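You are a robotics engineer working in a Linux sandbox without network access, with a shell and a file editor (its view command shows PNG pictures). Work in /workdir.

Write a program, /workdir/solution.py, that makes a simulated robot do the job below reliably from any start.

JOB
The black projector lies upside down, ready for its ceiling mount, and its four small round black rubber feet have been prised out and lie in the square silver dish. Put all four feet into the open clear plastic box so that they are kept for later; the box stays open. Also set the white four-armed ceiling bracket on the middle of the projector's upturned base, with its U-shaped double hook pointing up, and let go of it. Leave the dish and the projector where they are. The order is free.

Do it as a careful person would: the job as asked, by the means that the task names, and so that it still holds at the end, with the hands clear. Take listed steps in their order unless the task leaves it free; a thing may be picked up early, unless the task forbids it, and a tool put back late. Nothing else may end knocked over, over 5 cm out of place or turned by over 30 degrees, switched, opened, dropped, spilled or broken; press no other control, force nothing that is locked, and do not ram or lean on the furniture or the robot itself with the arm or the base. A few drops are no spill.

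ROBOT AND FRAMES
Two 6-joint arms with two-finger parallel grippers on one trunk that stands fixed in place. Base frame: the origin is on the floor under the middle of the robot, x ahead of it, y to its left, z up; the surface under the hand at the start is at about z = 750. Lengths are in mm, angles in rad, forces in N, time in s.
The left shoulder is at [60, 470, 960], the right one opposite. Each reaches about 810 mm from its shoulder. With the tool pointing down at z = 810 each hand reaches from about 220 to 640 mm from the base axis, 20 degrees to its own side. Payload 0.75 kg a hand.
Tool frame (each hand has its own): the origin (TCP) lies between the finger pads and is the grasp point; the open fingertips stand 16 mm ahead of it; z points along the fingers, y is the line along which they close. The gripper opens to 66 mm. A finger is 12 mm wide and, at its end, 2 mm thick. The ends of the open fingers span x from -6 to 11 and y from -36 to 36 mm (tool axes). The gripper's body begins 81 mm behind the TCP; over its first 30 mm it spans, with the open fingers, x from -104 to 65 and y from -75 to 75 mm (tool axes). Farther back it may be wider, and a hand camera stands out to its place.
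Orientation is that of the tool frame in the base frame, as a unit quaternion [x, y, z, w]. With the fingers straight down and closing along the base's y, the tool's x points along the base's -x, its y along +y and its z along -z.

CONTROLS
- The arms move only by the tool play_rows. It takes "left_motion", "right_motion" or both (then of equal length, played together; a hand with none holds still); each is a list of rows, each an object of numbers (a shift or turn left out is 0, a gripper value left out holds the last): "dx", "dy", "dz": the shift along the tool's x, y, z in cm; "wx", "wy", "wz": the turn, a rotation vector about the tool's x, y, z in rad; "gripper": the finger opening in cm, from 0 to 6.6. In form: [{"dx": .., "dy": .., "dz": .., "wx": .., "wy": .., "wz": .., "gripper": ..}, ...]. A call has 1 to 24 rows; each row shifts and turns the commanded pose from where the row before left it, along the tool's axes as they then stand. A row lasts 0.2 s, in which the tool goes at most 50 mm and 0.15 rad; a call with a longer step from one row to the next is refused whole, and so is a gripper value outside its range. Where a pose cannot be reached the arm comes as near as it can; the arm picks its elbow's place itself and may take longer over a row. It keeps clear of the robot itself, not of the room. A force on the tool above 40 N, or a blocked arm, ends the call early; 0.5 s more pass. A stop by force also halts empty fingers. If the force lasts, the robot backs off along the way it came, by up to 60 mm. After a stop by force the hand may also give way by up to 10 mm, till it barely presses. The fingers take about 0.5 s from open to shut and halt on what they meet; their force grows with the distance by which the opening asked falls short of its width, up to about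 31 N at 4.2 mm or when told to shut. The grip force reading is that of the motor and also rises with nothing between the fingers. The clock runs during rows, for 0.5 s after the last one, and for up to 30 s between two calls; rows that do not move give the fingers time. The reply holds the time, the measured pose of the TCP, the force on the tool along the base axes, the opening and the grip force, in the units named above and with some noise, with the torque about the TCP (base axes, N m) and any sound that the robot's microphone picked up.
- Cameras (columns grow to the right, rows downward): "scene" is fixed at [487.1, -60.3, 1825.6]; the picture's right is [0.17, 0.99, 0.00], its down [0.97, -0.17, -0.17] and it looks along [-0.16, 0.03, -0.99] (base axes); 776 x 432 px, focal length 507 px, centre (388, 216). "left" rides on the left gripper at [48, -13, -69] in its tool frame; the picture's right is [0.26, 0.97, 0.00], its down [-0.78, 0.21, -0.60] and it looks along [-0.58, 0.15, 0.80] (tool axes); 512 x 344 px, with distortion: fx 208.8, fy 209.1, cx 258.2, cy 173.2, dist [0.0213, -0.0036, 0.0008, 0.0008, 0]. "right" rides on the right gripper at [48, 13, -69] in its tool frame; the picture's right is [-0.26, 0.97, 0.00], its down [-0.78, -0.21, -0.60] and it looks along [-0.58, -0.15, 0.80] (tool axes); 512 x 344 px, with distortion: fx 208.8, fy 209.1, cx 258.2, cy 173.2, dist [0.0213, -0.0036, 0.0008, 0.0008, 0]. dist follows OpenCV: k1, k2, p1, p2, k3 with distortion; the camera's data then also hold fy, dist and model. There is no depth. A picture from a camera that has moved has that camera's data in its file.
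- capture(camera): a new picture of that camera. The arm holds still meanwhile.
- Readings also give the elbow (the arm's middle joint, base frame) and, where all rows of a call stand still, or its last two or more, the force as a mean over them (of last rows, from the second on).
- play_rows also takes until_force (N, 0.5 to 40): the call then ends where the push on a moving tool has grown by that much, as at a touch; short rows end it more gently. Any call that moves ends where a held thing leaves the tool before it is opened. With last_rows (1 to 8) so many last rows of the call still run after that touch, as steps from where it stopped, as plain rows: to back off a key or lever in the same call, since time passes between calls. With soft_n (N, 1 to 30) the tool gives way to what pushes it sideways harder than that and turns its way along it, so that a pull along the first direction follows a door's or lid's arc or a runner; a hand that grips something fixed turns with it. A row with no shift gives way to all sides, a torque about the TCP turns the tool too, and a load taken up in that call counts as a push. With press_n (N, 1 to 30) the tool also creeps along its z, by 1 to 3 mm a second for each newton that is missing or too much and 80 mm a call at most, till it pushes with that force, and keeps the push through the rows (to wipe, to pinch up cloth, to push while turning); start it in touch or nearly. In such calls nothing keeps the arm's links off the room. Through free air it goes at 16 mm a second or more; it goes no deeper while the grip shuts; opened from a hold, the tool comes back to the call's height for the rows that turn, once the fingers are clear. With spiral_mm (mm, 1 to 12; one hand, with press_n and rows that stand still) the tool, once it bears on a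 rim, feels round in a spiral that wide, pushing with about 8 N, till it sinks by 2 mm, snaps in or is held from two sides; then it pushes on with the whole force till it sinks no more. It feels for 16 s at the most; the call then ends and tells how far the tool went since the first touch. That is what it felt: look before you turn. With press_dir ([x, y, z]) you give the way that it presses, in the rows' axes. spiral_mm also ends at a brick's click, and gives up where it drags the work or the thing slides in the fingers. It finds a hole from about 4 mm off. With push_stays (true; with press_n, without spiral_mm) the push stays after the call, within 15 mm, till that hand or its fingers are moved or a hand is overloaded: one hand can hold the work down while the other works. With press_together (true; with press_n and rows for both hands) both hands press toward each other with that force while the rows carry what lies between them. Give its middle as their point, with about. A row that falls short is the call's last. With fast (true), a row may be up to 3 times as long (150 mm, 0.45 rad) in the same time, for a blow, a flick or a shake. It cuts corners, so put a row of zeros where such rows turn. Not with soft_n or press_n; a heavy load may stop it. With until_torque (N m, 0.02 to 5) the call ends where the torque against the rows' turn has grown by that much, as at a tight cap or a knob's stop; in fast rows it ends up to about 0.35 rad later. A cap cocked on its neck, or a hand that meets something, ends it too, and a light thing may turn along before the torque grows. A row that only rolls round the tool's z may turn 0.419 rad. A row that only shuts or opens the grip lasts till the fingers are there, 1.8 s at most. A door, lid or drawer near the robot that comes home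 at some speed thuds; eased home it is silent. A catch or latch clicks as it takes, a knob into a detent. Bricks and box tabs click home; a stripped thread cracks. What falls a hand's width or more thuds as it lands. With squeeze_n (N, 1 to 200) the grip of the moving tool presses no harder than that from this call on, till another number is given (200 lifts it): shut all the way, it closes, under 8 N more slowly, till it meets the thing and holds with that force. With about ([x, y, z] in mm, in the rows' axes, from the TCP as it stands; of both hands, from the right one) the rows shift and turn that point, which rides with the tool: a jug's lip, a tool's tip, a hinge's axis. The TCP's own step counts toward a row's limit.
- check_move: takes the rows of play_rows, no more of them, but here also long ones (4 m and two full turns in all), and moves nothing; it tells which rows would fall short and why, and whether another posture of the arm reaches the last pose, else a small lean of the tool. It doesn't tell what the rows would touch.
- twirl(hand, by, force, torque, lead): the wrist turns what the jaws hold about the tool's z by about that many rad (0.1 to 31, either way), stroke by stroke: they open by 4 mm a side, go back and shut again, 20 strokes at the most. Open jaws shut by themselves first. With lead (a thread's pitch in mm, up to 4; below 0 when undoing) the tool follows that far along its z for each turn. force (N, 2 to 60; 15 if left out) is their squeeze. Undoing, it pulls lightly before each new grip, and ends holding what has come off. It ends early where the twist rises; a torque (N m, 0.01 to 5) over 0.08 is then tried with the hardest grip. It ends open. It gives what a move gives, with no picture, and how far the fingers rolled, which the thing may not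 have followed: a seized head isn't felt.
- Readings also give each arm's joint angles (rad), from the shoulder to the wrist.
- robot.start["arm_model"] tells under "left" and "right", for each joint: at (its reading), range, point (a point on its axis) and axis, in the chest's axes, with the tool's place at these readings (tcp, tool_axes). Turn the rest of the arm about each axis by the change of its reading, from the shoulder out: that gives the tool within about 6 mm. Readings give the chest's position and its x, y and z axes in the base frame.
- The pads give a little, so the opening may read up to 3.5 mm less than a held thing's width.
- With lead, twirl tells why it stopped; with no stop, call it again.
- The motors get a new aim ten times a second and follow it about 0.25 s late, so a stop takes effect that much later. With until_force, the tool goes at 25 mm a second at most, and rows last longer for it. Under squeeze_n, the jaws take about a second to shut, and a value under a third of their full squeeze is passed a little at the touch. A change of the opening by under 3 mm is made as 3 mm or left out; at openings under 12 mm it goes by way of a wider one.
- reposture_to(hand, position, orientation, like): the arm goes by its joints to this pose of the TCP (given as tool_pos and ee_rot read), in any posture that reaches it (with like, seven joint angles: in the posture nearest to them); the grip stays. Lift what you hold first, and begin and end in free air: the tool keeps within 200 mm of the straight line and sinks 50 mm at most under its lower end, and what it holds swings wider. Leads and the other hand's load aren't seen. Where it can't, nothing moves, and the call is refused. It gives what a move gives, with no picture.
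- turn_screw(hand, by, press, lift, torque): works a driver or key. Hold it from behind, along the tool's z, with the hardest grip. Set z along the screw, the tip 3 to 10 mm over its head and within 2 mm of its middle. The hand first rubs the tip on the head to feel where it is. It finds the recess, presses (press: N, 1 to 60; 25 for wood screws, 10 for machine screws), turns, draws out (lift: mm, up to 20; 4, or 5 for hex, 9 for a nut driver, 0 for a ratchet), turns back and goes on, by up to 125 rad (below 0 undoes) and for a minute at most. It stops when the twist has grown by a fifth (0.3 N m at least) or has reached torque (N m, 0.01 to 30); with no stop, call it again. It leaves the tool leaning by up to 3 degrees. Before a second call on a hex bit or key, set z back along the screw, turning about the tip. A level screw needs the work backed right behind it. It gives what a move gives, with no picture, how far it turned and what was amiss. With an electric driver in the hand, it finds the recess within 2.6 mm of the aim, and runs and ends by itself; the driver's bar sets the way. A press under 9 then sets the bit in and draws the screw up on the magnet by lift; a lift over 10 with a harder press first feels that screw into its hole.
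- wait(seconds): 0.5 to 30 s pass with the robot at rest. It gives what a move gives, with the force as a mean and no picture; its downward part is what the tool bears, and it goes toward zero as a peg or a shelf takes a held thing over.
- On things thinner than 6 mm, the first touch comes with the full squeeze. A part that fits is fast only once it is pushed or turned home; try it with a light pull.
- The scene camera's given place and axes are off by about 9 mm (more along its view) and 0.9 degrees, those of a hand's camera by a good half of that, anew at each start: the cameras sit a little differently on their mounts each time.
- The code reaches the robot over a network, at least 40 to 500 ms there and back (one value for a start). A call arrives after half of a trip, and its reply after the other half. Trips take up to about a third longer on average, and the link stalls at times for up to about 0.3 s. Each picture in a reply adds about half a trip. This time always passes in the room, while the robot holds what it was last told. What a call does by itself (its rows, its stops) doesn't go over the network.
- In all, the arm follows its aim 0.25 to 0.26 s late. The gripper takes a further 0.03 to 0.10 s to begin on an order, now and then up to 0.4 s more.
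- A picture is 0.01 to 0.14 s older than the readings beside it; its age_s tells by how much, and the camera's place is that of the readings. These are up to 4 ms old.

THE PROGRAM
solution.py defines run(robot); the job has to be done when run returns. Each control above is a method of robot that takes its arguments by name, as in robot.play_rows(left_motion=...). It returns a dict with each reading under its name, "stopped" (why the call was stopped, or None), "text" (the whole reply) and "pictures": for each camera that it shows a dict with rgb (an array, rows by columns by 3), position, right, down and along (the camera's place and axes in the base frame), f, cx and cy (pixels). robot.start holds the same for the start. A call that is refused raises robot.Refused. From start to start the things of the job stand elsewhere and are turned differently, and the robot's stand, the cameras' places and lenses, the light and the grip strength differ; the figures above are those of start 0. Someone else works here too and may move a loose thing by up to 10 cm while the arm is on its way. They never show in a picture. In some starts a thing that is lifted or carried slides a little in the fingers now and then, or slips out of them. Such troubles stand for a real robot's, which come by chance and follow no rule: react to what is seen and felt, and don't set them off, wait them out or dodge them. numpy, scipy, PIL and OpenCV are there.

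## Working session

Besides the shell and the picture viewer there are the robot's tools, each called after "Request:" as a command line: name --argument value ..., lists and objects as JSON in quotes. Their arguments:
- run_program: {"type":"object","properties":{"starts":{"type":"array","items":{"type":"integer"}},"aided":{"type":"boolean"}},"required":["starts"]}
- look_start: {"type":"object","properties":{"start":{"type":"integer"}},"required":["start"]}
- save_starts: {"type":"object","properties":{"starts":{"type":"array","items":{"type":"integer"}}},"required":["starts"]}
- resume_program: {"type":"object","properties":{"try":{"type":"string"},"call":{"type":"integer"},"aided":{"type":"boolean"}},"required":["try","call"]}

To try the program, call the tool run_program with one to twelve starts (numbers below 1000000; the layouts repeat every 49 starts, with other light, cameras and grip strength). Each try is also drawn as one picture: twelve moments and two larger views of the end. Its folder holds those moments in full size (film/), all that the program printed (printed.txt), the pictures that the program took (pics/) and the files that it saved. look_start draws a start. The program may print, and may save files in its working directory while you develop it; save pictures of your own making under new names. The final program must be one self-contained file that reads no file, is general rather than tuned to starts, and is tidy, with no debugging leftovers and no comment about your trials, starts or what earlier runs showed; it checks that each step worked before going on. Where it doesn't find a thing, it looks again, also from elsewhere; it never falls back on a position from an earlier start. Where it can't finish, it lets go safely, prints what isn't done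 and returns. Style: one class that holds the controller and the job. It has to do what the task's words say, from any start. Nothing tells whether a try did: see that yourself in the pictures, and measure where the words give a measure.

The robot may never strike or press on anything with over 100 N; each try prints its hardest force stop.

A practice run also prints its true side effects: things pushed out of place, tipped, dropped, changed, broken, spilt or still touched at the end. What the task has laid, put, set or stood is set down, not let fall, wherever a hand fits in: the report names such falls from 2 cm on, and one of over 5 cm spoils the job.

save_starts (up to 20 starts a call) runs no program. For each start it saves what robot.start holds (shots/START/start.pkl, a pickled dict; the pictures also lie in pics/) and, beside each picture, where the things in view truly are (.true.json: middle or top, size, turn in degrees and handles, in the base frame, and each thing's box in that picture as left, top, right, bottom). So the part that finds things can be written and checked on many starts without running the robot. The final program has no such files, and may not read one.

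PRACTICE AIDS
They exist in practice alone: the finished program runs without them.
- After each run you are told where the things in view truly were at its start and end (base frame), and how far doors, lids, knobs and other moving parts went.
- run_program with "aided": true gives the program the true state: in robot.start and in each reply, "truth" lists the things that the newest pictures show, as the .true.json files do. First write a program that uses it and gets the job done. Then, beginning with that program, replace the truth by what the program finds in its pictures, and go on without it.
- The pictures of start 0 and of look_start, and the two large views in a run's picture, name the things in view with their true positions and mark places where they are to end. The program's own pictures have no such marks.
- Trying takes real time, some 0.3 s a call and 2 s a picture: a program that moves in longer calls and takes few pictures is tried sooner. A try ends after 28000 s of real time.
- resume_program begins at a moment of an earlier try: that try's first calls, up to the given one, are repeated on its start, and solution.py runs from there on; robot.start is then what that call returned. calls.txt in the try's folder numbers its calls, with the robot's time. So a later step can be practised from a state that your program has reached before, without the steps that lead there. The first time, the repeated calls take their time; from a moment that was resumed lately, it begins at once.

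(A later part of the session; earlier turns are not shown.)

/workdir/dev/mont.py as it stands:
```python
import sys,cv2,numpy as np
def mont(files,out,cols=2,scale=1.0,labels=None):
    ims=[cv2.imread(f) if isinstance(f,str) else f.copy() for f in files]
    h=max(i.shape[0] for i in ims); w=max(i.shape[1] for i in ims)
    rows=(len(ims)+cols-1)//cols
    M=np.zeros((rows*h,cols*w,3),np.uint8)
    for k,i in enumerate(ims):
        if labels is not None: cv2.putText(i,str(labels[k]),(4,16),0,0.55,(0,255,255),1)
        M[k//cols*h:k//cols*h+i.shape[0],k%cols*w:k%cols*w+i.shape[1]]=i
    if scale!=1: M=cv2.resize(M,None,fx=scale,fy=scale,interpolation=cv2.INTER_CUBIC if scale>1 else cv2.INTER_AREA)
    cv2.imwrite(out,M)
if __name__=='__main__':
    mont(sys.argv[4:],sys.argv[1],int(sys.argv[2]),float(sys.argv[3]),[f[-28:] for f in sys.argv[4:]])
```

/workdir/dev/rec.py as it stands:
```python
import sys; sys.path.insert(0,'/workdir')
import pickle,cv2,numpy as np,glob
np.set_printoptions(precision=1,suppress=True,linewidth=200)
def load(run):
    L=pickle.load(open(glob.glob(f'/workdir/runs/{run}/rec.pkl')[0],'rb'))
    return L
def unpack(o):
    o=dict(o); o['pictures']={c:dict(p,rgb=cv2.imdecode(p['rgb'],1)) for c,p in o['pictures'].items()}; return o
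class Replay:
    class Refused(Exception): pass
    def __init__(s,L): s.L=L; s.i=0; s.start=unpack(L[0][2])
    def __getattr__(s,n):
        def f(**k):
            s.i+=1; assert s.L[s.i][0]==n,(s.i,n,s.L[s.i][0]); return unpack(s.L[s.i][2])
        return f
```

```bash
cd /workdir && sed -n 420,800p src.py
```

```text
        return poses[cost.argmin()] if np.isfinite(cost.min()) else None

    # ------------------------------------------------------------------ pictures

    @staticmethod
    def given_pose(picture):
        u, _, v = np.linalg.svd(np.array([picture["right"], picture["down"], picture["along"]], float).T)
        pose = frame(picture["position"])
        pose[:3, :3] = u @ v
        return pose

    def look(self, arm=None):
        """A new picture from a hand's camera, or from the scene camera."""
        camera = arm.name if arm else "scene"
        picture = self.robot.capture(camera=camera)["pictures"][camera]
        red, green, blue = cv2.split(cv2.GaussianBlur(np.asarray(picture["rgb"], np.float32), (0, 0), 0.6))
        view = SimpleNamespace(
            arm=arm, index=arm.index if arm else 2, given=self.given_pose(picture),
            focal=np.array([picture["f"], picture.get("fy", picture["f"])]), centre=(picture["cx"], picture["cy"]),
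            dist=picture.get("dist", np.zeros(5)), light=np.maximum(red, blue), green=green,
            pale=green - 0.45 * red, redness=(red - green) / (red + 20), clear=np.ones(red.shape, np.uint8))
        if arm:
            view.joints = self.inverse(arm, view.given @ np.linalg.inv(arm.given_mount))
            if self.opening(arm) > WIDE - 1 and arm.mount_share < 0.85:
                self.find_mount(view)
            self.hide_fingers(view)
        view.clear[cv2.dilate(np.uint8(blue > 1.3 * red + 25), np.ones((9, 9))) > 0] = 0
        view.pose = self.camera_pose(view, self.errors[view.index])
        if not arm:
            self.hide_arms(view)
        return view

    def camera_pose(self, view, error):
        if view.arm:
            return self.forward(view.arm, view.joints + error) @ view.arm.mount
        return view.given @ frame(error[:3], error[3:])

    @staticmethod
    def project(view, points):
        local = (points - view.pose[:3, 3]) @ view.pose[:3, :3]
        x, y = (local[..., axis] / np.maximum(local[..., 2], 1.0) for axis in (0, 1))
        k1, k2, p1, p2 = view.dist[:4]
        r = np.minimum(x * x + y * y, 4)
        gain = 1 + k1 * r + k2 * r * r + np.clip(2 * p1 * y + 2 * p2 * x, -0.1, 0.1)
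        return np.stack([x * gain + p2 * r, y * gain + p1 * r], -1) * view.focal + view.centre

    @staticmethod
    def sample(image, pixels, mode="nearest"):
        return map_coordinates(image, [pixels[..., 1], pixels[..., 0]], np.float32, order=1, mode=mode)

    @staticmethod
    def cast(view, points, height):
        """Where the camera's rays through the points meet a level plane."""
        eye = view.pose[:3, 3]
        return eye + (points - eye) * (height - eye[2]) / (points - eye)[..., 2:]

    @staticmethod
    def ground(centre, half, step):
        x, y = step * np.mgrid[-half:half + 1, -half:half + 1]
        return np.stack([x, y, 0 * x], -1) + centre

    def overhead(self, view, image, ground):
        """The image laid onto a level grid of points, and where it is seen."""
        pixels = self.project(view, ground)
        return self.sample(image, pixels), self.sample(view.clear, pixels, "constant") > 0.99

    def edges_in(self, view, pose, points, tangents):
        """The pixels of edge points, and the outward direction at each."""
        pixels = self.project(view, apply(pose, points))
        return pixels, unit(self.project(view, apply(pose, points + 0.2 * tangents)) - pixels)[:, ::-1] * [-1, 1]

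    def fit_edges(self, view, image, points, tangents, pose, spread, bloom=0.0):
        """Moves edges, bright inside, onto those of the image, as far as the covariance `spread` lets them."""
        def moved(by):
            return pose @ frame(by[:3], by[3:])

        shift, stiffness = np.zeros(6), np.linalg.inv(spread)
        for window in (10, 7, 5, 3, 2, 2) if view.arm else (4, 3, 2, 2):
            pixels, across = self.edges_in(view, moved(shift), points, tangents)
            offsets = np.arange(-window, window + 0.01, 0.2)
            line = pixels[:, None] + offsets[:, None] * across[:, None]
            clear = self.sample(view.clear, line, "constant") > 0.99
            drop = (self.sample(image, line - across[:, None]) - self.sample(image, line + across[:, None])) * clear
            found = pixels + across * offsets[(drop * (1 - 0.4 * (offsets / window) ** 2)).argmax(1), None]
            seen = clear[:, len(offsets) // 2]
            strong = seen & (drop.max(1) > 7)
            for _ in range(3):
                now, *near = (self.project(view, apply(moved(shift + 1e-4 * e), points)) for e in np.eye(7, 6, -1))
                miss = ((found - now) * across).sum(1) - bloom
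                slope = ((near - now) * across).sum(-1) * 1e4
                weighted = slope * strong / (miss ** 2 + (window / 3) ** 2) / 4
                shift += np.linalg.solve(weighted @ slope.T + stiffness, weighted @ miss - stiffness @ shift)
        fall = [self.sample(image, found - 1.5 * e) - self.sample(image, found + 1.5 * e) for e in np.eye(2)]
        matched = strong & (np.abs(miss) < 1.3) & ((unit(np.stack(fall, 1)) * across).sum(1) > 0.9)
        return SimpleNamespace(pose=moved(shift), seen=seen.mean(), matched=matched.mean(),
                               noise=np.linalg.inv(weighted @ slope.T + 1e-3 * stiffness))

    def find_mount(self, view):
        """Finds how the camera sits on the hand from the open fingers, which stay dark while the background changes."""
        arm, points, tangents = view.arm, [], []
        image = arm.brightest = np.maximum(arm.brightest, view.light)
        outline = (((-0.63, 0), (-0.358, 0.097, -1), np.linspace(2, 45, 16), 1),
                   ((9.57, 0), (-0.358, 0.097, -1), np.linspace(25, 45, 6), 1),
                   ((9.46, 1), (0.19, 0.462, -1), np.linspace(14, 45, 12), -1),
                   ((9.53, 0), (0.358, 0, -1), (1, 2, 3), -1),
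                   ((TIP[0], 0), (1, 0, 0), np.linspace(-3.5, 3.5, 10), -1))
        for side in (-1, 1):
            for (x, y), way, stops, sense in outline:
                way = np.multiply(way, [1, side, 1])
                points += [[x, side * (self.opening(arm) / 2 + y), TIP[2]] + stop * way for stop in stops]
                tangents += [side * sense * way] * len(stops)
        view.pose = arm.given_mount
        eye = view.pose[:3, 3]
        points, tangents = np.array(points), np.array(tangents)
        across = self.edges_in(view, frame(), points, tangents)[1]
        shifts = np.mgrid[-15:16, -15:16, -30:31:1.5].reshape(3, -1).T @ view.pose[:3, :3].T
        pixels = self.project(view, points + shifts[:, None])
        rise = self.sample(image, pixels + 2.5 * across) - self.sample(image, pixels - 2.5 * across)
        start = frame(eye + shifts[np.clip(rise, -10, 25).sum(1).argmax()])
        fit = self.fit_edges(view, -image, points - eye, tangents, start, np.diag([4.0] * 3 + [0.005] * 3) ** 2)
        if fit.matched > max(arm.mount_share, 0.65):
            arm.mount, arm.mount_share = frame(eye) @ np.linalg.inv(fit.pose) @ arm.given_mount, fit.matched

    def hide_fingers(self, view):
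        view.pose = view.arm.mount
        inner = self.opening(view.arm) / 2
        cuts = [[(x, inner + y, TIP[2] - back) for x in (-0.7 - 0.36 * back, 9.6 + 0.2 * back) for y in (0, thick)]
                for back, thick in ((0, 2), (15, 8), (30, 15), (45, 23), (55, 45), (65, 60), (75, 60))]
        for side in (-1, 1):
            for near, far in zip(cuts, cuts[1:]):
                corners = self.project(view, np.multiply(near + far, [1, side, 1]))
                cv2.fillConvexPoly(view.clear, cv2.convexHull(np.int32(corners.round())), 0)
        view.clear = cv2.erode(view.clear, np.ones((7, 7)))

    def hide_arms(self, view):
        for arm in self.arms:
            if not arm.parked:
                links = [self.reading[arm.name + "_elbow"], *apply(self.tool(arm), [(0, 0, -HAND), (0, 0, -80)])]
                cv2.polylines(view.clear, [np.int32(self.project(view, np.array(links)))], False, 0, 56)

    # ------------------------------------------------------------------ finding things

    @staticmethod
    def outline(length, width, radius, pose, wall=0.0, spacing=5.0):
        """Edge points of a rounded rectangle: place, outward normal and the depth of the wall below."""
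        angles = np.linspace(0, np.pi / 2, 12) + np.pi / 2 * np.arange(4)[:, None]
        corners = np.array([[1, 1], [-1, 1], [-1, -1], [1, -1]]) * [length / 2 - radius, width / 2 - radius]
        normals = np.stack([np.cos(angles), np.sin(angles)], -1)
        ring = np.concatenate([corners[:, None] + radius * normals, normals], -1).reshape(-1, 4)
        ring = np.vstack([ring, ring[:1]])
        along = np.r_[0, np.cumsum(np.linalg.norm(np.diff(ring[:, :2], axis=0), axis=1))]
        stops = np.linspace(0, along[-1], int(along[-1] / spacing), endpoint=False)
        x, y, nx, ny = (np.interp(stops, along, column) for column in ring.T)
        return np.c_[apply(pose, np.c_[x, y, 0 * x]), np.c_[nx, ny, 0 * x] @ pose[:3, :3].T, wall + 0 * x]

    def build_models(self):
        """For each thing its edges, their height, its symmetry, how much it counts to be less red than the table,
        and the share of its edges that a picture has to show."""
        disc, arms = self.outline(142, 142, 71, frame((0, 0, 26)), 2), []
        for root, hole in zip(ARM_ROOTS, ARM_HOLES):
            way = unit(hole - root)
            end = level((*hole, 0), np.degrees(np.arctan2(way[1], way[0])))
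            pad = self.outline(63, 21, 10.5, end @ frame((-20, 0, 2)), 2, 4)
            bar = self.outline(120, 21, 1, end @ frame((-60, 0, 22)), 1)
            arms += [pad[(pad[:, :2] - hole) @ way > -16],
                     bar[((bar[:, :2] - hole) @ way < -30) & (np.hypot(*bar[:, :2].T) > 76)]]
            disc = disc[np.linalg.norm(disc[:, :2] - root - 12 * way, axis=1) > 17]
        stickers = [self.outline(*size, frame((x, y, 116)), spacing=2.5) for x, y, *size in STICKERS]
        body = self.outline(304, 276, 30, frame((4, 2, 86)), 55, 10)
        body = body[(body[:, 1] > -120) | (np.abs(body[:, 0] - 82) > 55)]
        table = {"dish": (self.outline(90, 90, 13, frame((0, 0, 11.5)), spacing=4), 11.5, 90, 150, 0.5),
                 "box": (self.outline(162, 90, 24, frame((0, 0, 60))), 60, 180, 100, 0.6),
                 "bracket": (np.vstack([disc] + arms), 24, 360, 0, 0.6),
                 "projector": (np.vstack([body] + stickers), 116, 360, 150, 0.6)}
        return {name: SimpleNamespace(edges=edges, top=top, period=period, grey=grey, share=share)
                for name, (edges, top, period, grey, share) in table.items()}

    @staticmethod
    def silhouette(view, model, pose):
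        """The model's edge points as this camera sees them: a wall that faces it shows its lower edge."""
        points, normals = model.edges[:, :3].copy(), model.edges[:, 3:6]
        eye = apply(np.linalg.inv(pose), view.pose[:3, 3])
        points[:, 2] -= model.edges[:, 6] * (((eye - points) * normals).sum(1) > 0)
        return points, normals

    def search(self, view, image, model, guess, reach, swing):
        """The level pose near the guess at which the model's edges agree best with those of the image."""
        step, centre = 3.0, guess[:3, 3] + [0, 0, model.top]
        size, span = int(1.3 * np.hypot(*model.edges[:, :2].T).max() / step), int(reach / step)
        flat, seen = self.overhead(view, image, self.ground(centre, size + span, step))
        slope = np.stack(np.gradient(cv2.GaussianBlur(flat, (0, 0), 1.2)), -1)
        slope *= (cv2.erode(np.uint8(seen), np.ones((3, 3))) / np.sqrt((slope ** 2).sum(-1) + 25))[..., None]
        best, turns = (-np.inf, guess), int(min(swing, model.period / 2) / 5)
        for yaw in yaw_of(guess) + 5 * np.arange(-turns, turns + 1):
            pose = level(guess[:3, 3], yaw)
            points, normals = self.silhouette(view, model, pose)
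            cells = np.round((self.cast(view, apply(pose, points), centre[2]) - centre)[:, :2] / step).astype(int)
            template = np.zeros((2 * size + 1, 2 * size + 1, 2), np.float32)
            np.add.at(template, tuple(np.clip(cells + size, 0, 2 * size).T), -normals @ pose[:2, :3].T)
            _, score, _, (j, i) = cv2.minMaxLoc(cv2.matchTemplate(slope, template, cv2.TM_CCORR))
            if score > best[0]:
                best = (score, frame((step * (i - span), step * (j - span), 0)) @ pose)
        return best[1]

    def sensitivity(self, view, pose):
        """How each of the filter's errors would seem to move a thing at this pose in this picture."""
        effect, error = np.zeros((6, len(self.doubt))), self.errors[view.index]
        for k, nudge in enumerate(1e-4 * np.eye(6)):
            seems = view.pose @ np.linalg.inv(self.camera_pose(view, error + nudge)) @ pose
            effect[:, 6 * view.index + k] = change(pose, seems) * 1e4
        return effect

    def match(self, view, name, guess, reach, swing=180):
        """Searches for a thing round a guess and fits its outline."""
        model = self.models[name]
        view.pose = self.camera_pose(view, self.errors[view.index])
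        image = view.pale - model.grey * view.redness
        pose = self.search(view, image, model, guess, reach, swing)
        effect = self.sensitivity(view, pose)
        spread = effect @ self.doubt @ effect.T + np.diag([10, 10, 1.5, 0.01, 0.01, 0.1]) ** 2
        points, normals = self.silhouette(view, model, pose)
        shown = (self.outside("bracket", apply(pose, points)) > 5) | (name != "projector")
        tangents = np.cross([0, 0, 1], normals[shown])
        return self.fit_edges(view, image, points[shown], tangents, pose, spread, 0.4 if view.arm else 0.2)

    def slot(self, name):
        """Where the filter keeps a thing's x, y and turn."""
        return self.errors.size + 3 * list(BLOCKS).index(name) + np.arange(3)

    def learn(self, view, name, fit, height):
        """Takes a sighting into the filter. A thing that is not where it was has been moved, and starts afresh."""
        slot = self.slot(name)
        noise = fit.noise + np.diag([0.7, 0.7, 1.0, 0.01, 0.01, 0.005]) ** 2 * (1 if view.arm else 4)
        fresh = level((*fit.pose[:2, 3], height), yaw_of(fit.pose))
        for before, drift in [(self.things.get(name), 1.5), (fresh, 100)][name not in self.things:]:
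            self.doubt[slot, slot] += np.square([drift, drift, drift / 100])
            effect = self.sensitivity(view, before)
            effect[np.ix_([0, 1, 5], slot)] = before[:3, :3].T
            surprise, spread = change(before, fit.pose), effect @ self.doubt @ effect.T + noise
            oddness = surprise @ np.linalg.solve(spread, surprise)
            if oddness < 20:
                break
        gain = self.doubt @ effect.T @ np.linalg.inv(spread)
        step = gain @ surprise
        self.doubt -= gain @ spread @ gain.T
        self.errors += step[:self.errors.size].reshape(self.errors.shape)
        self.things[name] = before
        for other, (x, y, turn) in zip(BLOCKS, step[self.errors.size:].reshape(-1, 3)):
            if other in self.things:
                self.things[other] = frame((x, y, 0)) @ self.things[other] @ frame(turn=(0, 0, turn))
        view.pose = self.camera_pose(view, self.errors[view.index])
        if view.arm:
            joints = 6 * view.index + np.arange(6)
            self.doubt[joints, joints] += np.square([0.001, 0.001, 0.002, 0.003, 0.003, 0.003])

    def observe(self, view, name, around=None):
        """Looks for a thing in a picture, first where it was, and notes where it is; tells whether it was seen."""
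        guesses = [(self.things[name], reach) for reach in (20, 140)] if name in self.things else []
        if around is not None:
            guesses.append((frame(around), 250 if view.arm else 560))
            if name == "bracket" and "projector" in self.things:
                guesses.append((self.things["projector"] @ frame(SEAT), 120))
        rivals = {"dish", "box", "projector"} - {name} if name in FLOORS else ()
        best = None
        for guess, reach in guesses:
            near = reach < 50
            fit = self.match(view, name, guess, reach, 10 if near else 180)
            needed = max(0.25 if near else 0.35, self.models[name].share * fit.seen)
            if fit.matched < needed or any(self.within(rival, fit.pose[:3, 3]) for rival in rivals):
                continue
            if best is None or fit.matched > best[0].matched + 0.05:
                best = fit, guess[2, 3]
                if fit.matched > max(0.4, 0.8 * fit.seen):
                    break
        if best:
            self.learn(view, name, *best)
        return best is not None

    def survey(self):
        """Clears the view and finds the things with the scene camera; gives the names of those it saw."""
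        for arm in self.arms:
            self.park(arm)
        self.scene = self.look()
        return [name for name in ("projector", "box", "dish", "bracket") if self.observe(self.scene, name, MIDDLE)]

    def find(self, *names):
        """Finds the things with the scene camera, or else with the hands' cameras; tells whether all were seen."""
        missing = set(names) - set(self.survey())
        if missing:
            missing -= set(self.survey())
        for place in MIDDLE + np.outer([-100, -300, 100, 300], [0, 1, 0]):
            if missing:
                arm = self.nearest_arm(place)
                view = self.look_at(arm, place, (-120, 0, 230), self.heading(arm, place), WIDE)
                missing = {name for name in missing if not (view and self.observe(view, name, place))}
        return not missing

    def look_at(self, arm, point, sight, yaw, opening=None):
        """A picture with `point` at the place `sight` of the tool frame and the hand turned near to yaw, or None."""
        for other in self.arms:
            if other is not arm:
                self.park(other)
        turns, leans = combinations(np.arange(-180, 180, 15), np.arange(0, 41, 5))
        poses = self.hand_pose(point, yaw + turns, leans, self.heading(arm, point), sight)
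        cost = np.abs(turns) / 60 + leans / 20
        pose = self.best_pose(arm, poses, cost, opening or self.opening(arm), self.things)
        if pose is None:
            return None
        self.travel(arm, pose, opening)
        return self.look(arm)

    def inspect(self, arm, name, sight, yaw=None, opening=None):
        """Finds a thing with a hand's camera, if need be from other sides; gives the picture that shows it, or None."""
        for turn in (0, 40, -40):
            point = self.things[name][:3, 3] + [0, 0, self.models[name].top]
            view = self.look_at(arm, point, sight, turn + (self.heading(arm, point) if yaw is None else yaw), opening)
            if view and arm.mount_share > 0 and self.observe(view, name):
                return view
            if turn or not self.observe(self.look(), name):
                self.survey()
        return None

    def black_spots(self, view, ground, step):
        """Yields the middles of small round black spots; reflections differ from them by a blurred rim."""
        sharp, grey = (0.2, 0.2) if view.arm else (0.0, 0.4)
        light, seen = self.overhead(view, view.light, ground)
        disc = cv2.getStructuringElement(cv2.MORPH_ELLIPSE, (int(20 / step) + 1,) * 2)
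        shade = light / (cv2.morphologyEx(light, cv2.MORPH_CLOSE, disc) + 1)
        sharpness = np.hypot(*np.gradient(np.log(light + 5), step))
        for limit in (0.62, 0.5, 0.4):
            _, labels, boxes, _ = cv2.connectedComponentsWithStats(np.uint8((shade < limit) & seen))
            areas = boxes[:, 4] * step ** 2
            for k in np.flatnonzero((areas > 35) & (areas < 190)):
                spot = ground[labels == k]
                rim = cv2.morphologyEx(np.uint8(labels == k), cv2.MORPH_GRADIENT, np.ones((3, 3))) > 0
                short, long = 4 * np.sqrt(np.abs(np.linalg.eigvalsh(np.cov(spot[:, :2].T))))
                round_ = short > 5.5 and long < 17 and areas[k] > 0.92 * np.pi * short * long / 4
                black = self.sample(view.redness, self.project(view, spot.mean(0)[None]))[0] < grey
                if round_ and black and np.median(sharpness[rim]) > sharp:
                    yield spot.mean(0)

    def pale_spots(self, view, ground, step):
        """Yields the middles of small pale discs with a darker rim: the glued faces of feet that lie upside down."""
        green, seen = self.overhead(view, view.green, ground)
        x, y, _ = self.ground((0, 0, 0), int(6 / step), step).T
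        radius, sector = np.hypot(x, y), np.round(np.arctan2(y, x) * 6 / np.pi) % 12
        face = cv2.erode(green, np.uint8(radius <= 2.5))
        rim = [cv2.erode(green, np.uint8((sector == k) & (np.abs(radius - 5) <= 1))) for k in range(12)]
        count, labels = cv2.connectedComponents(np.uint8(seen & (np.max(rim, 0) + 10 < 0.85 * face)))
        for k in range(1, count):
            yield ground[labels == k].mean(0)

    def feet_in(self, view, centre, reach):
        """The places of the feet that a picture shows round a point: in the dish, in the box or on bare wood."""
        step = 0.5 if view.arm else 1.0
        ground = self.ground((*centre[:2], TABLE + 5), int(reach / step), step)
        feet = []
        for spots, height in ((self.black_spots, 2.5), (self.pale_spots, 5.0)):
            for spot in spots(view, ground, step):
                floor = max([0] + [FLOORS[name] for name in FLOORS if self.within(name, spot)])
                around = self.project(view, self.outline(22, 22, 11, frame(spot))[:, :3])
                place = self.cast(view, spot, TABLE + floor + height) - [0, 0, height]
                if (floor or np.percentile(self.sample(view.redness, around), 30) > 0.15) and not (
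                        -7 < self.outside("dish", place) < 0 or self.gap(place, ("projector", "bracket")) < 0
                        or any(np.linalg.norm(place - foot) < 7 for foot in feet)):
                    feet.append(place)
        return feet

    # ------------------------------------------------------------------ the feet

    def nearest_arm(self, *points):
        return min(self.arms, key=lambda arm: max(np.linalg.norm(point - arm.shoulder) for point in points))

    def in_box(self, foot):
        return self.outside("box", foot) < -10

    def foot_grasp(self, arm, foot, others):
        """A pose with the fingertips on both sides of a foot, clear of the dish's wall and of other feet."""
        heading = self.heading(arm, foot)
        turns, leans = combinations(np.arange(-120, 121, 10), np.arange(0, 36, 2.5))
        poses = self.hand_pose(foot, heading + turns, leans, heading)
```

```bash
cd /workdir && sed -n 800,1200p src.py
```

```text
        poses = self.hand_pose(foot, heading + turns, leans, heading)
        tips = apply(poses, [TIP + (x, y, 0) for x in (-5, 0, 5) for y in (-NARROW / 2 - 2, NARROW / 2 + 2)])
        room = np.abs(self.outside("dish", tips) + 4) - 6
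        for other in others:
            room = np.minimum(room, np.linalg.norm(tips - other, axis=-1) - 5)
        cost = np.clip(3 - room.min(1), 0, 10) / 3 + np.ptp(tips[..., 2], axis=1) / 4 + np.abs(turns) / 200
        return self.best_pose(arm, poses, cost, NARROW, TALL)

    def pick_foot(self, arm, foot):
        """Comes down over a foot till a close look finds it under the fingers; tells whether it was then lifted."""
        others = []
        for _ in range(3):
            grasp = self.foot_grasp(arm, foot, others)
            if grasp is None:
                return False
            self.travel(arm, raised(grasp, 22), NARROW)
            self.settle(arm, raised(grasp, 22), 4.0)
            view = self.look(arm)
            if self.within("dish", foot):
                self.observe(view, "dish")
            aimed, feet = foot, self.loose_feet(view, foot, 110)
            if not feet:
                return False
            foot, *others = feet
            if np.linalg.norm(foot - aimed) < 8:
                break
        else:
            return False
        self.pinch(arm, frame(foot - aimed) @ grasp)
        return any(self.holds_foot(arm) and self.peel(arm, push) for push in (2, 4, 6))

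    def pinch(self, arm, grasp):
        """Feels for the floor, eases the fingertips off it and shuts them."""
        self.settle(arm, raised(grasp, 10), 1.6)
        self.touch_down(arm, grasp, 0.5, 0.006)
        floor = raised(grasp, self.height_over(arm, grasp))
        for above in (0.8, 0.0, -0.6, -1.2):
            self.move(arm, raised(floor, above), speed=10.0, free=False)
            if self.height_over(arm, floor) < 1.2:
                break
        if self.miss(arm, grasp) < 4.5:
            arm.taken_at = self.tool(arm)
            self.grip(arm, 0)

    def turned(self, arm, height, turn):
        """The pose of the grip, raised and turned about the fingertips to the side with more room."""
        poses = raised(arm.taken_at, height) @ frame(TIP, np.outer([1, -1], turn)) @ frame(-TIP)
        return poses[(self.strain(arm, poses) + 2 * self.crowding(poses, NARROW, TALL)).argmin()]

    def peel(self, arm, push):
        """Tips the held foot against the dish, to which rubber can cling, and lifts it; tells whether it came alone."""
        self.move(arm, self.turned(arm, -push, (0.16, 0, 0)), speed=15.0, free=False)
        self.move(arm, raised(self.tool(arm), 12), self.turned(arm, 35, (0, 0, 0.35)), speed=20.0)
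        view = self.look(arm)
        lying = self.match(view, "dish", self.things["dish"], 9, 5)
        hanging = self.match(view, "dish", self.tool(arm) @ self.carried(arm, "dish"), 9, 5)
        share = min(0.8, max(0.5, lying.matched / (lying.seen + 0.01)))
        return self.holds_foot(arm) and hanging.matched < max(0.2, share * hanging.seen)

    def box_yaw(self, arm):
        """The hand's yaw at which its fingers open along the box."""
        heading = self.heading(arm, self.things["box"][:3, 3])
        return heading + wrap(yaw_of(self.things["box"]) + 90 - heading, 180)

    def put_foot(self, arm):
        """Brings the held foot down to the floor of the box and lets go; tells whether it was held till then."""
        for _ in range(4):
            view = self.inspect(arm, "box", (-10, 0, 50), self.box_yaw(arm))
            if not view or not self.holds_foot(arm):
                return False
            spot = apply(self.things["box"], (*BOX_SPOTS[self.feet_in_box % FEET], FLOORS["box"] + 56))
            leans, inward = combinations(np.arange(0, 13.0), (0, 0.3, 1))
            spots = spot + np.outer(inward, (self.things["box"][:3, 3] - spot) * [1, 1, 0])
            poses = self.hand_pose(spots, self.box_yaw(arm), leans, self.heading(arm, spot), (0, 0, TIP[2] - 50))
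            goal = self.best_pose(arm, poses, leans / 4 + 3 * inward, NARROW, ("bracket", "projector"))
            if goal is None:
                return False
            if np.linalg.norm((goal - self.tool(arm))[:2, 3]) < 50:
                self.settle(arm, raised(goal, 70), 3.0)
                self.lower(arm, goal)
                held = self.holds_foot(arm)
                self.let_go(arm)
                return held
        return False

    def count_feet(self, arm):
        """Counts the feet in the box, from more sides if some seem to be missing."""
        counts = []
        for turn in (0, 50, -50):
            view = self.inspect(arm, "box", (0, 0, 70), self.box_yaw(arm) + turn, WIDE)
            if view:
                counts.append(sum(self.in_box(foot) for foot in self.feet_in(view, self.things["box"][:3, 3], 90)))
                self.feet_in_box = max(counts)
                if self.feet_in_box >= FEET:
                    break

    def loose_feet(self, view, centre, reach):
        """The feet outside the box that a picture shows, nearest first."""
        feet = [foot for foot in (self.feet_in(view, centre, reach) if view else []) if not self.in_box(foot)]
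        return sorted(feet, key=lambda foot: np.linalg.norm(foot - centre))

    def feet_to_fetch(self):
        """Yields feet that are not yet in the box: those in the dish, then those on the table round about."""
        arm = self.nearest_arm(self.things["dish"][:3, 3], self.things["box"][:3, 3])
        if self.feet_in_box < FEET:
            view = self.inspect(arm, "dish", (-10, 0, 100), opening=WIDE)
            yield from self.loose_feet(view, self.things["dish"][:3, 3], 60)
        self.count_feet(arm)
        if self.feet_in_box < FEET:
            self.survey()
            dish, box = (self.things[name][:3, 3] for name in ("dish", "box"))
            middle = (dish + box) / 2
            round_about = apply(level(middle, np.arange(0, 360, 60)), [(170, 0, 0)])[:, 0]
            for place in [middle, *self.loose_feet(self.scene, middle, 350)[:5], dish, box, *round_about]:
                view = self.look_at(arm, place, (-20, 0, 130), self.heading(arm, place) - 30, WIDE)
                yield from self.loose_feet(view, place, 130)

    def stow_foot(self):
        """Moves one foot into the box; tells whether there is none left to move."""
        for foot in self.feet_to_fetch():
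            arm = self.nearest_arm(foot, self.things["box"][:3, 3])
            tries = sum(np.linalg.norm(foot - spot) < 6 for spot in self.tried_spots)
            if tries >= 3 or self.foot_grasp(arm, foot, []) is None:
                continue
            self.tried_spots.append(foot)
            if self.pick_foot(arm, foot) and self.put_foot(arm):
                self.feet_in_box += 1
            if arm.taken_at is not None:
                self.free_hand(arm)
            return False
        return True

    # ------------------------------------------------------------------ the bracket

    def bare_wood(self, ground):
        """Where the scene picture shows the table with nothing on it but the things of the job, and its near edge."""
        redness, seen = self.overhead(self.scene, self.scene.redness, ground)
        grey = np.median(redness[self.within("projector", ground)])
        wood = np.median(redness[seen & (redness > grey + 0.15)])
        share = cv2.medianBlur((redness - grey) / (wood - grey), 3)
        bare = np.uint8(seen & (share > 0.35) & (share < 1.6))
        edge = ground[(bare.mean(1) > 0.3).argmax(), 0, 0]
        covered = apply(self.things["bracket"], self.models["bracket"].edges[:, :3])
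        bare[cKDTree(self.cast(self.scene, covered, TABLE)).query(ground)[0] < 18] = 1
        for name, k, top in self.blocks(BLOCKS):
            for height in (TABLE, top):
                bare[self.outside(name, self.cast(self.scene, ground, height), k) < 14] = 1
        return bare, edge

    def standing_risk(self, places):
        """How risky it is to stand the bracket on the table at each of these poses; it may straddle the dish."""
        step, half, rim = 4.0, 125, 10.5
        bare, table_edge = self.bare_wood(self.ground(MIDDLE, half, step))
        room = step * cv2.distanceTransform(bare, cv2.DIST_L2, 5)
        arms = np.vstack([ARM_HOLES + along * unit(ARM_HOLES - ARM_ROOTS) for along in (1, -12, -24, -42)])
        disc = self.outline(121, 121, 60.5, frame(), spacing=30)[:, :2]
        risk = np.zeros(len(places))
        for part, over_dish in ((arms[:-4], 8.0), (np.vstack([arms[-4:], disc]), 0.7)):
            open_ = np.isfinite(risk)
            points = apply(places[open_], np.pad(part, ((0, 0), (0, 1))))
            clearance = np.minimum(self.gap(points, ("box", "projector")), points[..., 0] - table_edge).min(1) - rim
            unknown = self.sample(room, (points - MIDDLE)[..., 1::-1] / step + half).min(1) - rim
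            beside_dish = 2 * self.shortfall((self.outside("dish", points).min(1) - rim - 1) / 20)
            risk[open_] += (3 * self.shortfall((clearance - 5) / 25) + 4 * self.shortfall(np.maximum(unknown, 0) / 26)
                            + np.minimum(beside_dish, over_dish))
        return risk

    def holding_cost(self, arm, poses):
        cost = self.strain(arm, poses)
        able = np.isfinite(cost)
        cost[able] += 3 * self.crowding(poses[able], WIDE, ("box", "projector"))
        return cost

    def plan_carry(self, under_way=None):
        """The first leg of the cheapest way to the projector, which may pass the bracket on by way of the table.

        A leg has an arm, a hold (the hand's pose in the bracket's frame), the place to which the bracket is slid before
        it is lifted, and its goal. A leg under way keeps its arm and hold. Gives None where there is no way.
        """
        x, y, yaw = combinations(np.arange(240, 640, 9), np.arange(-200, 201, 9), np.arange(0, 360, 6))
        rests = level(np.stack([x, y, 0 * x + TABLE], 1), yaw)
        reaches = np.array([self.reach(arm, rests) for arm in self.arms])
        rests = rests[(reaches.min(0) < 670) & (reaches.max(0) < 730)]
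        risk = self.standing_risk(rests)
        askew, flip = combinations([0, -4, 4, -8, 8], [0, 180])
        ends = np.vstack([self.things["projector"] @ level(SEAT, askew + flip), rests[np.isfinite(risk)]])
        risk = np.r_[np.abs(askew) / 4, risk[np.isfinite(risk)]]

        lengths = np.arange(0, 161, 10)
        shifts = apply(level((0, 0, 0), np.arange(0, 360, 20)), np.outer(lengths, [1, 0, 0]))
        slid = frame(shifts.reshape(-1, 3)) @ self.things["bracket"]
        sliding = self.standing_risk(slid).reshape(shifts.shape[:2]) + 1 + lengths / 80
        sliding = np.maximum.accumulate(np.where(lengths > 0, sliding, 0), axis=1).ravel()

        legs = []
        for arm in self.arms:
            for yaw, lean in zip(*combinations([HOOK_YAW, HOOK_YAW + 180], np.arange(0, 56, 5))):
                hold = self.hand_pose(HOOK_GRIP, yaw, lean, grip=TIP - [0, 0, 10])
                holding, lifting = self.holding_cost(arm, ends @ hold), self.lifting_strain(arm, ends @ hold)
                here = self.holding_cost(arm, slid @ hold)
                starting = sliding + np.maximum(here[0], here) + self.lifting_strain(arm, slid @ hold)
                legs.append(SimpleNamespace(
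                    number=len(legs), arm=arm, hold=hold, slid=slid[starting.argmin()], starting=starting.min(),
                    taking=holding + lifting, ending=holding + lifting / 3 + risk + 2 + (lean / 50) ** 4))
        remaining = np.where(np.arange(len(ends)) < len(askew), 0, np.inf)
        for _ in range(2):
            remaining = np.min([remaining] + [leg.taking + (leg.ending + remaining).min() for leg in legs], 0)
        for leg in legs:
            leg.goal = ends[(leg.ending + remaining).argmin()]
            leg.cost = (leg.ending + remaining).min() + (0 if under_way else leg.starting)
        best = legs[under_way.number] if under_way else min(legs, key=lambda leg: leg.cost)
        return best if np.isfinite(best.cost) else None

    def take_bracket(self, leg):
        """Grips the bracket across both plates of its hook, if it is still where the plan had it, and slides it."""
        arm, planned = leg.arm, self.things["bracket"]
        if not self.inspect(arm, "bracket", (-60, 0, 150), yaw_of(planned @ leg.hold @ DOWN), WIDE):
            return False
        grasp = self.things["bracket"] @ leg.hold
        if (np.linalg.norm(change(planned, self.things["bracket"]) * [1, 1, 1, 0, 0, 200]) > 40
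                or self.best_pose(arm, grasp[None], 0, WIDE, ("box", "projector")) is None):
            return False
        self.travel(arm, raised(grasp, 50))
        self.settle(arm, raised(grasp, 50), 3.0)
        fit = self.match(self.look(), "bracket", self.things["bracket"], 120, 45)
        if fit.matched > 0.3 and np.linalg.norm(change(self.things["bracket"], fit.pose)[:2]) > 12:
            return False
        self.lower(arm, grasp)
        self.settle(arm, grasp, 2.0)
        slide = frame((leg.slid - planned)[:3, 3])
        if abs(self.grip(arm, 0) - HOOK_WIDTH) > 4:
            self.let_go(arm)
            return False
        if slide[:3, 3].any():
            self.move(arm, slide @ grasp, speed=4.0, free=False)
            self.things["bracket"] = frame((self.tool(arm) - grasp)[:3, 3] * [1, 1, 0]) @ self.things["bracket"]
        arm.taken_at = self.tool(arm)
        return self.holds_bracket(arm)

    def carry_over(self, arm, goal):
        """Lifts the held bracket and carries it over what stands between, till it hangs a little above its goal."""
        points = [*self.hand_points(WIDE), *apply(self.carried(arm), self.models["bracket"].edges[::3, :3])]
        for pose in self.overpass(arm, goal, points, ("box", "projector")):
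            self.move(arm, pose, speed=16.0)
            self.settle(arm, pose, 4.0)

    def carry_bracket(self, leg):
        """Carries the held bracket along a leg, lines it up under the scene camera and sets it down."""
        arm, carried = leg.arm, self.carried(leg.arm)
        for _ in range(3):
            self.carry_over(arm, leg.goal @ leg.hold)
            view, before = self.look(), dict(self.things)
            if not any([self.observe(view, name) and np.linalg.norm(change(before[name], self.things[name])[:2]) > 15
                        for name in ("projector", "box", "dish")]):
                break
            leg = self.plan_carry(leg)
            if leg is None:
                raise InterruptedError("there is no place left for the bracket")
        self.lower(arm, raised(leg.goal @ leg.hold, 25))
        hanging = self.tool(arm) @ carried
        fit = self.match(self.look(), "bracket", hanging, 30, 15)
        if fit.matched > 0.25:
            carried = np.linalg.inv(self.tool(arm)) @ level((*fit.pose[:2, 3], hanging[2, 3]), yaw_of(fit.pose))
        goal = leg.goal @ np.linalg.inv(carried)
        self.settle(arm, raised(goal, 18), 2.5)
        self.touch_down(arm, goal, 2, 0.016)
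        self.things["bracket"] = leg.goal
        self.doubt[self.slot("bracket"), self.slot("bracket")] += [1e4, 1e4, 1]
        self.let_go(arm)

    def bracket_seated(self):
        off = change(self.things["projector"] @ frame(SEAT), self.things["bracket"])
        return np.linalg.norm(off[:3]) < 9 and abs(wrap(np.degrees(off[5]), 180)) < 11

    def move_bracket(self):
        """Moves the bracket one leg nearer to its seat; tells whether there is no leg left to do."""
        if not self.find("bracket", "projector"):
            return True
        self.seated = self.bracket_seated()
        leg = None if self.seated else self.plan_carry()
        if leg and self.take_bracket(leg):
            try:
                self.carry_bracket(leg)
            except InterruptedError:
                leg.arm.caution *= 3
                raise
        return leg is None

    # ------------------------------------------------------------------ the job

    def repeat(self, step, times):
        for _ in range(times):
            if self.attempt(step):
                break

    def run(self):
        self.attempt(self.find, *BLOCKS)
        can_stow = "dish" in self.things and "box" in self.things
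        if can_stow:
            self.repeat(self.stow_foot, 4 * FEET)
        self.repeat(self.move_bracket, 12)
        if can_stow and self.feet_in_box < FEET:
            self.tried_spots.clear()
            self.repeat(self.stow_foot, 2 * FEET)
        for arm in self.arms:
            self.attempt(self.park, arm)
        if self.feet_in_box < FEET:
            print(f"Not done: only {self.feet_in_box} of {FEET} rubber feet were seen in the box.")
        if not self.seated:
            print("Not done: the bracket was not seen on the middle of the projector.")


def run(robot):
    ProjectorJob(robot).run()
```

```bash
cd /workdir && ls runs | tail -8 && cat dev/pics.py && cat dev/t_drop.py && cat dev/build.sh && cat dev/suffix.py && cat dev/h_drop.py
```

```text
024_start55
024_start74
024_start82
025_start82
026_start82
027_start55
027_start59
027_start82
import sys; sys.path.insert(0,'/workdir/dev')
from rec import *
from mont import mont
ims=[];lab=[]
crop=sys.argv[1]=='c'
for spec in sys.argv[2:]:
    run,idx=spec.split(':'); L=load(run)
    for i in map(int,idx.split(',')):
        f,k,o=L[i]; im=np.ascontiguousarray(unpack(o)['pictures'][k['camera']]['rgb'][...,::-1])
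        ims.append(np.ascontiguousarray(im[10:250,120:400]) if crop else im); lab.append('%s:%d'%(run,i))
mont(ims,'/tmp/m.png',3,1.5 if crop else 0.9,lab)
import sys; sys.path.insert(0,'/workdir/dev')
from t_pick import *
for run in sys.argv[1:]:
    L=load(run); seen=[]; ev=[]
    for i,(f,k,o) in enumerate(L):
        for t in things(o):
            if 'rubber' in t['name'] and all(np.linalg.norm(np.subtract(t['centre'],c))>5 for c in seen): seen.append(t['centre']); ev.append((i,'F%s/%d'%(np.int32(t['centre']).tolist(),t['tilt'])))
    for l in open(f'/workdir/runs/{run}/trace.txt'):
        m=re.match(r'\s*(\d+) +(pick_foot|put_foot)(.*)',l)
        if m: ev.append((int(m[1]),m[2][:4]+m[3][2:60]))
    print(run,'; '.join('%d %s'%e for e in sorted(ev) if e[0]>7))
#!/bin/sh
# dev build: src.py + recorder (+ optional hook file)
cd /workdir && cat src.py dev/suffix.py $1 > solution.py && python3 -c "import ast;ast.parse(open('solution.py').read())"


# ---------------------------------------------------------------- development recorder
import pickle as _pk, time as _time, traceback as _tb
class _Rec:
    def __init__(s, r): s.r=r; s.start=r.start; s.Refused=r.Refused; s.log=[('start',{},s._pack(r.start))]
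    def _pack(s,o):
        o=dict(o); o['pictures']={c:dict(p,rgb=cv2.imencode('.png',np.asarray(p['rgb'],np.uint8))[1]) for c,p in (o.get('pictures') or {}).items()}; return o
    def __getattr__(s,n):
        def f(**k):
            o=getattr(s.r,n)(**k); s.log.append((n,k,s._pack(o))); return o
        return f
def _fmt(v):
    if isinstance(v,np.ndarray) and v.shape==(4,4):
        d=v@DOWN if v[2,2]<0 else v
        return '<%.1f %.1f %.1f y%.1f t%.1f>'%(*v[:3,3],yaw_of(d),np.degrees(np.arccos(min(1,d[2,2]))))
    if isinstance(v,np.ndarray): return str(np.round(v,1).tolist()) if v.size<8 else 'arr%s'%(v.shape,)
    if isinstance(v,SimpleNamespace):
        return v.name[0].upper() if hasattr(v,'name') else 'fit(%s %.2f/%.2f)'%(_fmt(v.pose),v.matched,v.seen) if hasattr(v,'matched') else 'leg(%s hold%s slid%s goal%s)'%(_fmt(v.arm),_fmt(v.hold),_fmt(v.slid),_fmt(v.goal)) if hasattr(v,'slid') else 'view'+'RLS'[v.index]
    if isinstance(v,(list,tuple)): return '('+', '.join(map(_fmt,v))+')'
    if isinstance(v,float): return '%.1f'%v
    return str(v)
def _trace(job,rec,out):
    depth=[0]
    def wrapm(n):
        f=getattr(job,n)
        def g(*a,**k):
            i=len(out); out.append('%s unfinished'%n); depth[0]+=1; c=len(rec.log)
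            try: r=f(*a,**k)
            except InterruptedError as ex:
                out[i]='%3d %s%s%s CUT %s'%(c,' '*(depth[0]-1),n,_fmt(a),str(ex)[:60]); raise
            finally: depth[0]-=1
            x=''
            if n=='move':
                e=job.tool(a[0]); x=' err %s rot %.1f lag %s g %.1f'%(_fmt(apply(e,TIP)-apply(a[-1],TIP)),np.degrees(np.linalg.norm(change(e,a[-1])[3:])),np.round(a[0].extra_lag[int(job.holds_bracket(a[0]))]*1000).astype(int).tolist(),job.opening(a[0])); a=(a[0],a[-1]); k={}
            if n=='learn': x=' now %s errs %s'%(_fmt(job.things[a[1]]),_fmt(job.errors[a[0].index]*(57.3 if a[0].arm else np.array([1,1,1,57.3,57.3,57.3])))); a=a[:2]
            out[i]='%3d %s%s%s -> %s%s'%(c,' '*depth[0],n,_fmt(a+tuple(k.values())),_fmt(r),x); return r
        g.__name__=n; setattr(job,n,g)
    for n in 'move settle touch_down grip match learn survey inspect feet_in pick_foot put_foot count_feet stow_foot move_bracket plan_carry take_bracket carry_bracket carry_over bracket_seated lower sync free_hand let_go find pinch peel'.split():
        if hasattr(job,n): wrapm(n)
def run(robot):
    rec=_Rec(robot); job=ProjectorJob(rec); out=[]; _trace(job,rec,out); t=_time.process_time()
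    try: _hook(job); job.run()
    except Exception: out.append(_tb.format_exc()); print(out[-1][-600:])
    finally:
        open('trace.txt','w').write('\n'.join(out)+'\n'); _pk.dump(rec.log,open('rec.pkl','wb'))
        print('calls',len(rec.log),'seated',job.seated,'cpu',round(_time.process_time()-t),'feet',job.feet_in_box)
def _hook(job): pass
def _hook(J):
    put=J.put_foot; rng=np.random.default_rng(int(abs(J.reading['pictures']['scene']['position'][0])*10)); n=[0]
    def put2(arm):
        n[0]+=1
        if n[0] in (1,2,3,4,6):
            t=J.tool(arm); s=[0.1,0.45,1.0,rng.uniform(0.2,0.8),0,rng.uniform(0,1)][n[0]-1]
            g=frame((J.things['box']-t)[:3,3]*[s,s,0]+[0,0,55])@t@frame(TIP,(rng.uniform(-.3,.3),rng.uniform(0,.5),0))@frame(-TIP)
            J.move(arm,raised(t,55),g); J.grip(arm,10.5); J.grip(arm,0)
        return put(arm)
    J.put_foot=put2
    def mb(): return True
    J.move_bracket=mb
```

```bash
cd /workdir && sh dev/build.sh && export OMP_NUM_THREADS=1 && python3 dev/t_drop.py 027_start82 027_start59 027_start55 && python3 dev/pics.py f 027_start82:52,54,78,82,108,112 027_start59:104,134 027_start55:122
```

```text
027_start82 8 pick, [308.1, -32.3, 754.0]) -> True; 17 F[255, -30, 756]/0; 17 F[257, -66, 756]/0; 17 F[292, -65, 756]/0; 19 F[298, -37, 788]/1; 21 F[298, -57, 844]/14; 22 F[301, -60, 759]/51; 24 put_) -> False; 30 pick, [258.8, -68.4, 754.0]) -> True; 35 F[298, -57, 756]/0; 40 F[255, -68, 791]/0; 42 F[275, -150, 845]/25; 43 F[246, -159, 753]/0; 45 put_) -> False; 51 F[294, -39, 756]/0; 51 pick, [255.8, -32.3, 754.0]) -> False; 57 pick, [293.5, -40.8, 754.0]) -> True; 68 F[301, -254, 844]/9; 69 F[280, -255, 756]/180; 71 put_) -> False; 87 pick, [243.7, -160.0, 750.0]) -> True; 96 F[248, -159, 791]/1; 98 F[288, -228, 844]/20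; 99 F[301, -268, 756]/180; 101 put_) -> False
027_start59 8 pick, [349.7, 13.1, 754.0]) -> True; 19 F[350, 16, 793]/0; 21 F[323, -56, 842]/26; 22 F[301, -77, 753]/0; 24 put_) -> False; 30 pick, [311.9, 20.5, 754.0]) -> True; 39 F[317, 21, 757]/9; 40 F[316, 19, 793]/1; 42 F[328, -133, 846]/6; 43 F[316, -139, 753]/0; 45 put_) -> False; 51 pick, [349.0, -13.7, 754.0]) -> True; 61 F[348, -13, 758]/9; 62 F[348, -17, 790]/0; 64 F[345, -319, 843]/19; 65 F[320, -326, 757]/0; 67 put_) -> False; 73 pick, [312.9, -13.9, 754.0]) -> True; 82 F[314, -13, 757]/0; 84 F[314, -12, 791]/2; 86 F[320, -73, 844]/24; 87 F[207, -168, 416]/125; 88 F[368, -157, 5]/90; 89 F[405, -174, 5]/90; 89 put_) -> False; 105 pick, [299.8, -74.7, 750.0]) -> True; 113 F[302, -78, 785]/0; 115 F[335, -308, 839]/1; 115 put_) -> True; 117 F[322, -329, 828]/1; 118 F[323, -330, 807]/1; 119 F[321, -330, 784]/0; 120 F[324, -330, 761]/0; 121 F[330, -340, 756]/180
027_start55 8 pick, [357.2, -37.9, 754.0]) -> True; 19 F[348, -31, 791]/0; 21 F[346, -64, 846]/17; 22 F[297, -14, 756]/180; 24 put_) -> False; 30 pick, [317.3, -34.2, 754.0]) -> True; 39 F[314, -27, 757]/9; 40 F[312, -29, 791]/0; 42 F[309, -172, 846]/6; 43 F[299, -181, 753]/0; 45 put_) -> False; 51 pick, [355.0, -68.5, 754.0]) -> True; 59 F[350, -63, 757]/10; 60 F[349, -65, 791]/1; 62 F[300, -348, 846]/5; 63 F[281, -352, 757]/0; 65 put_) -> False; 71 pick, [313.2, -70.5, 754.0]) -> True; 79 F[309, -64, 757]/8; 80 F[308, -66, 793]/1; 82 F[301, -260, 846]/18; 83 F[799, -188, 17]/58; 84 F[1189, 538, 5]/90; 85 F[1272, 868, 5]/90; 85 put_) -> False; 91 pick, [302.0, -14.6, 754.0]) -> False; 94 F[296, -10, 759]/162; 99 F[282, -2, 756]/180; 101 pick, [286.3, -4.8, 754.0]) -> False; 105 pick, [289.2, -3.1, 754.0]) -> False; 109 pick, [290.6, -2.9, 754.0]) -> False; 139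 pick, [287.3, -0.7, 754.0]) -> False; 143 pick, [287.6, -0.7, 754.0]) -> False; 147 pick, [288.5, -1.2, 754.0]) -> False
```

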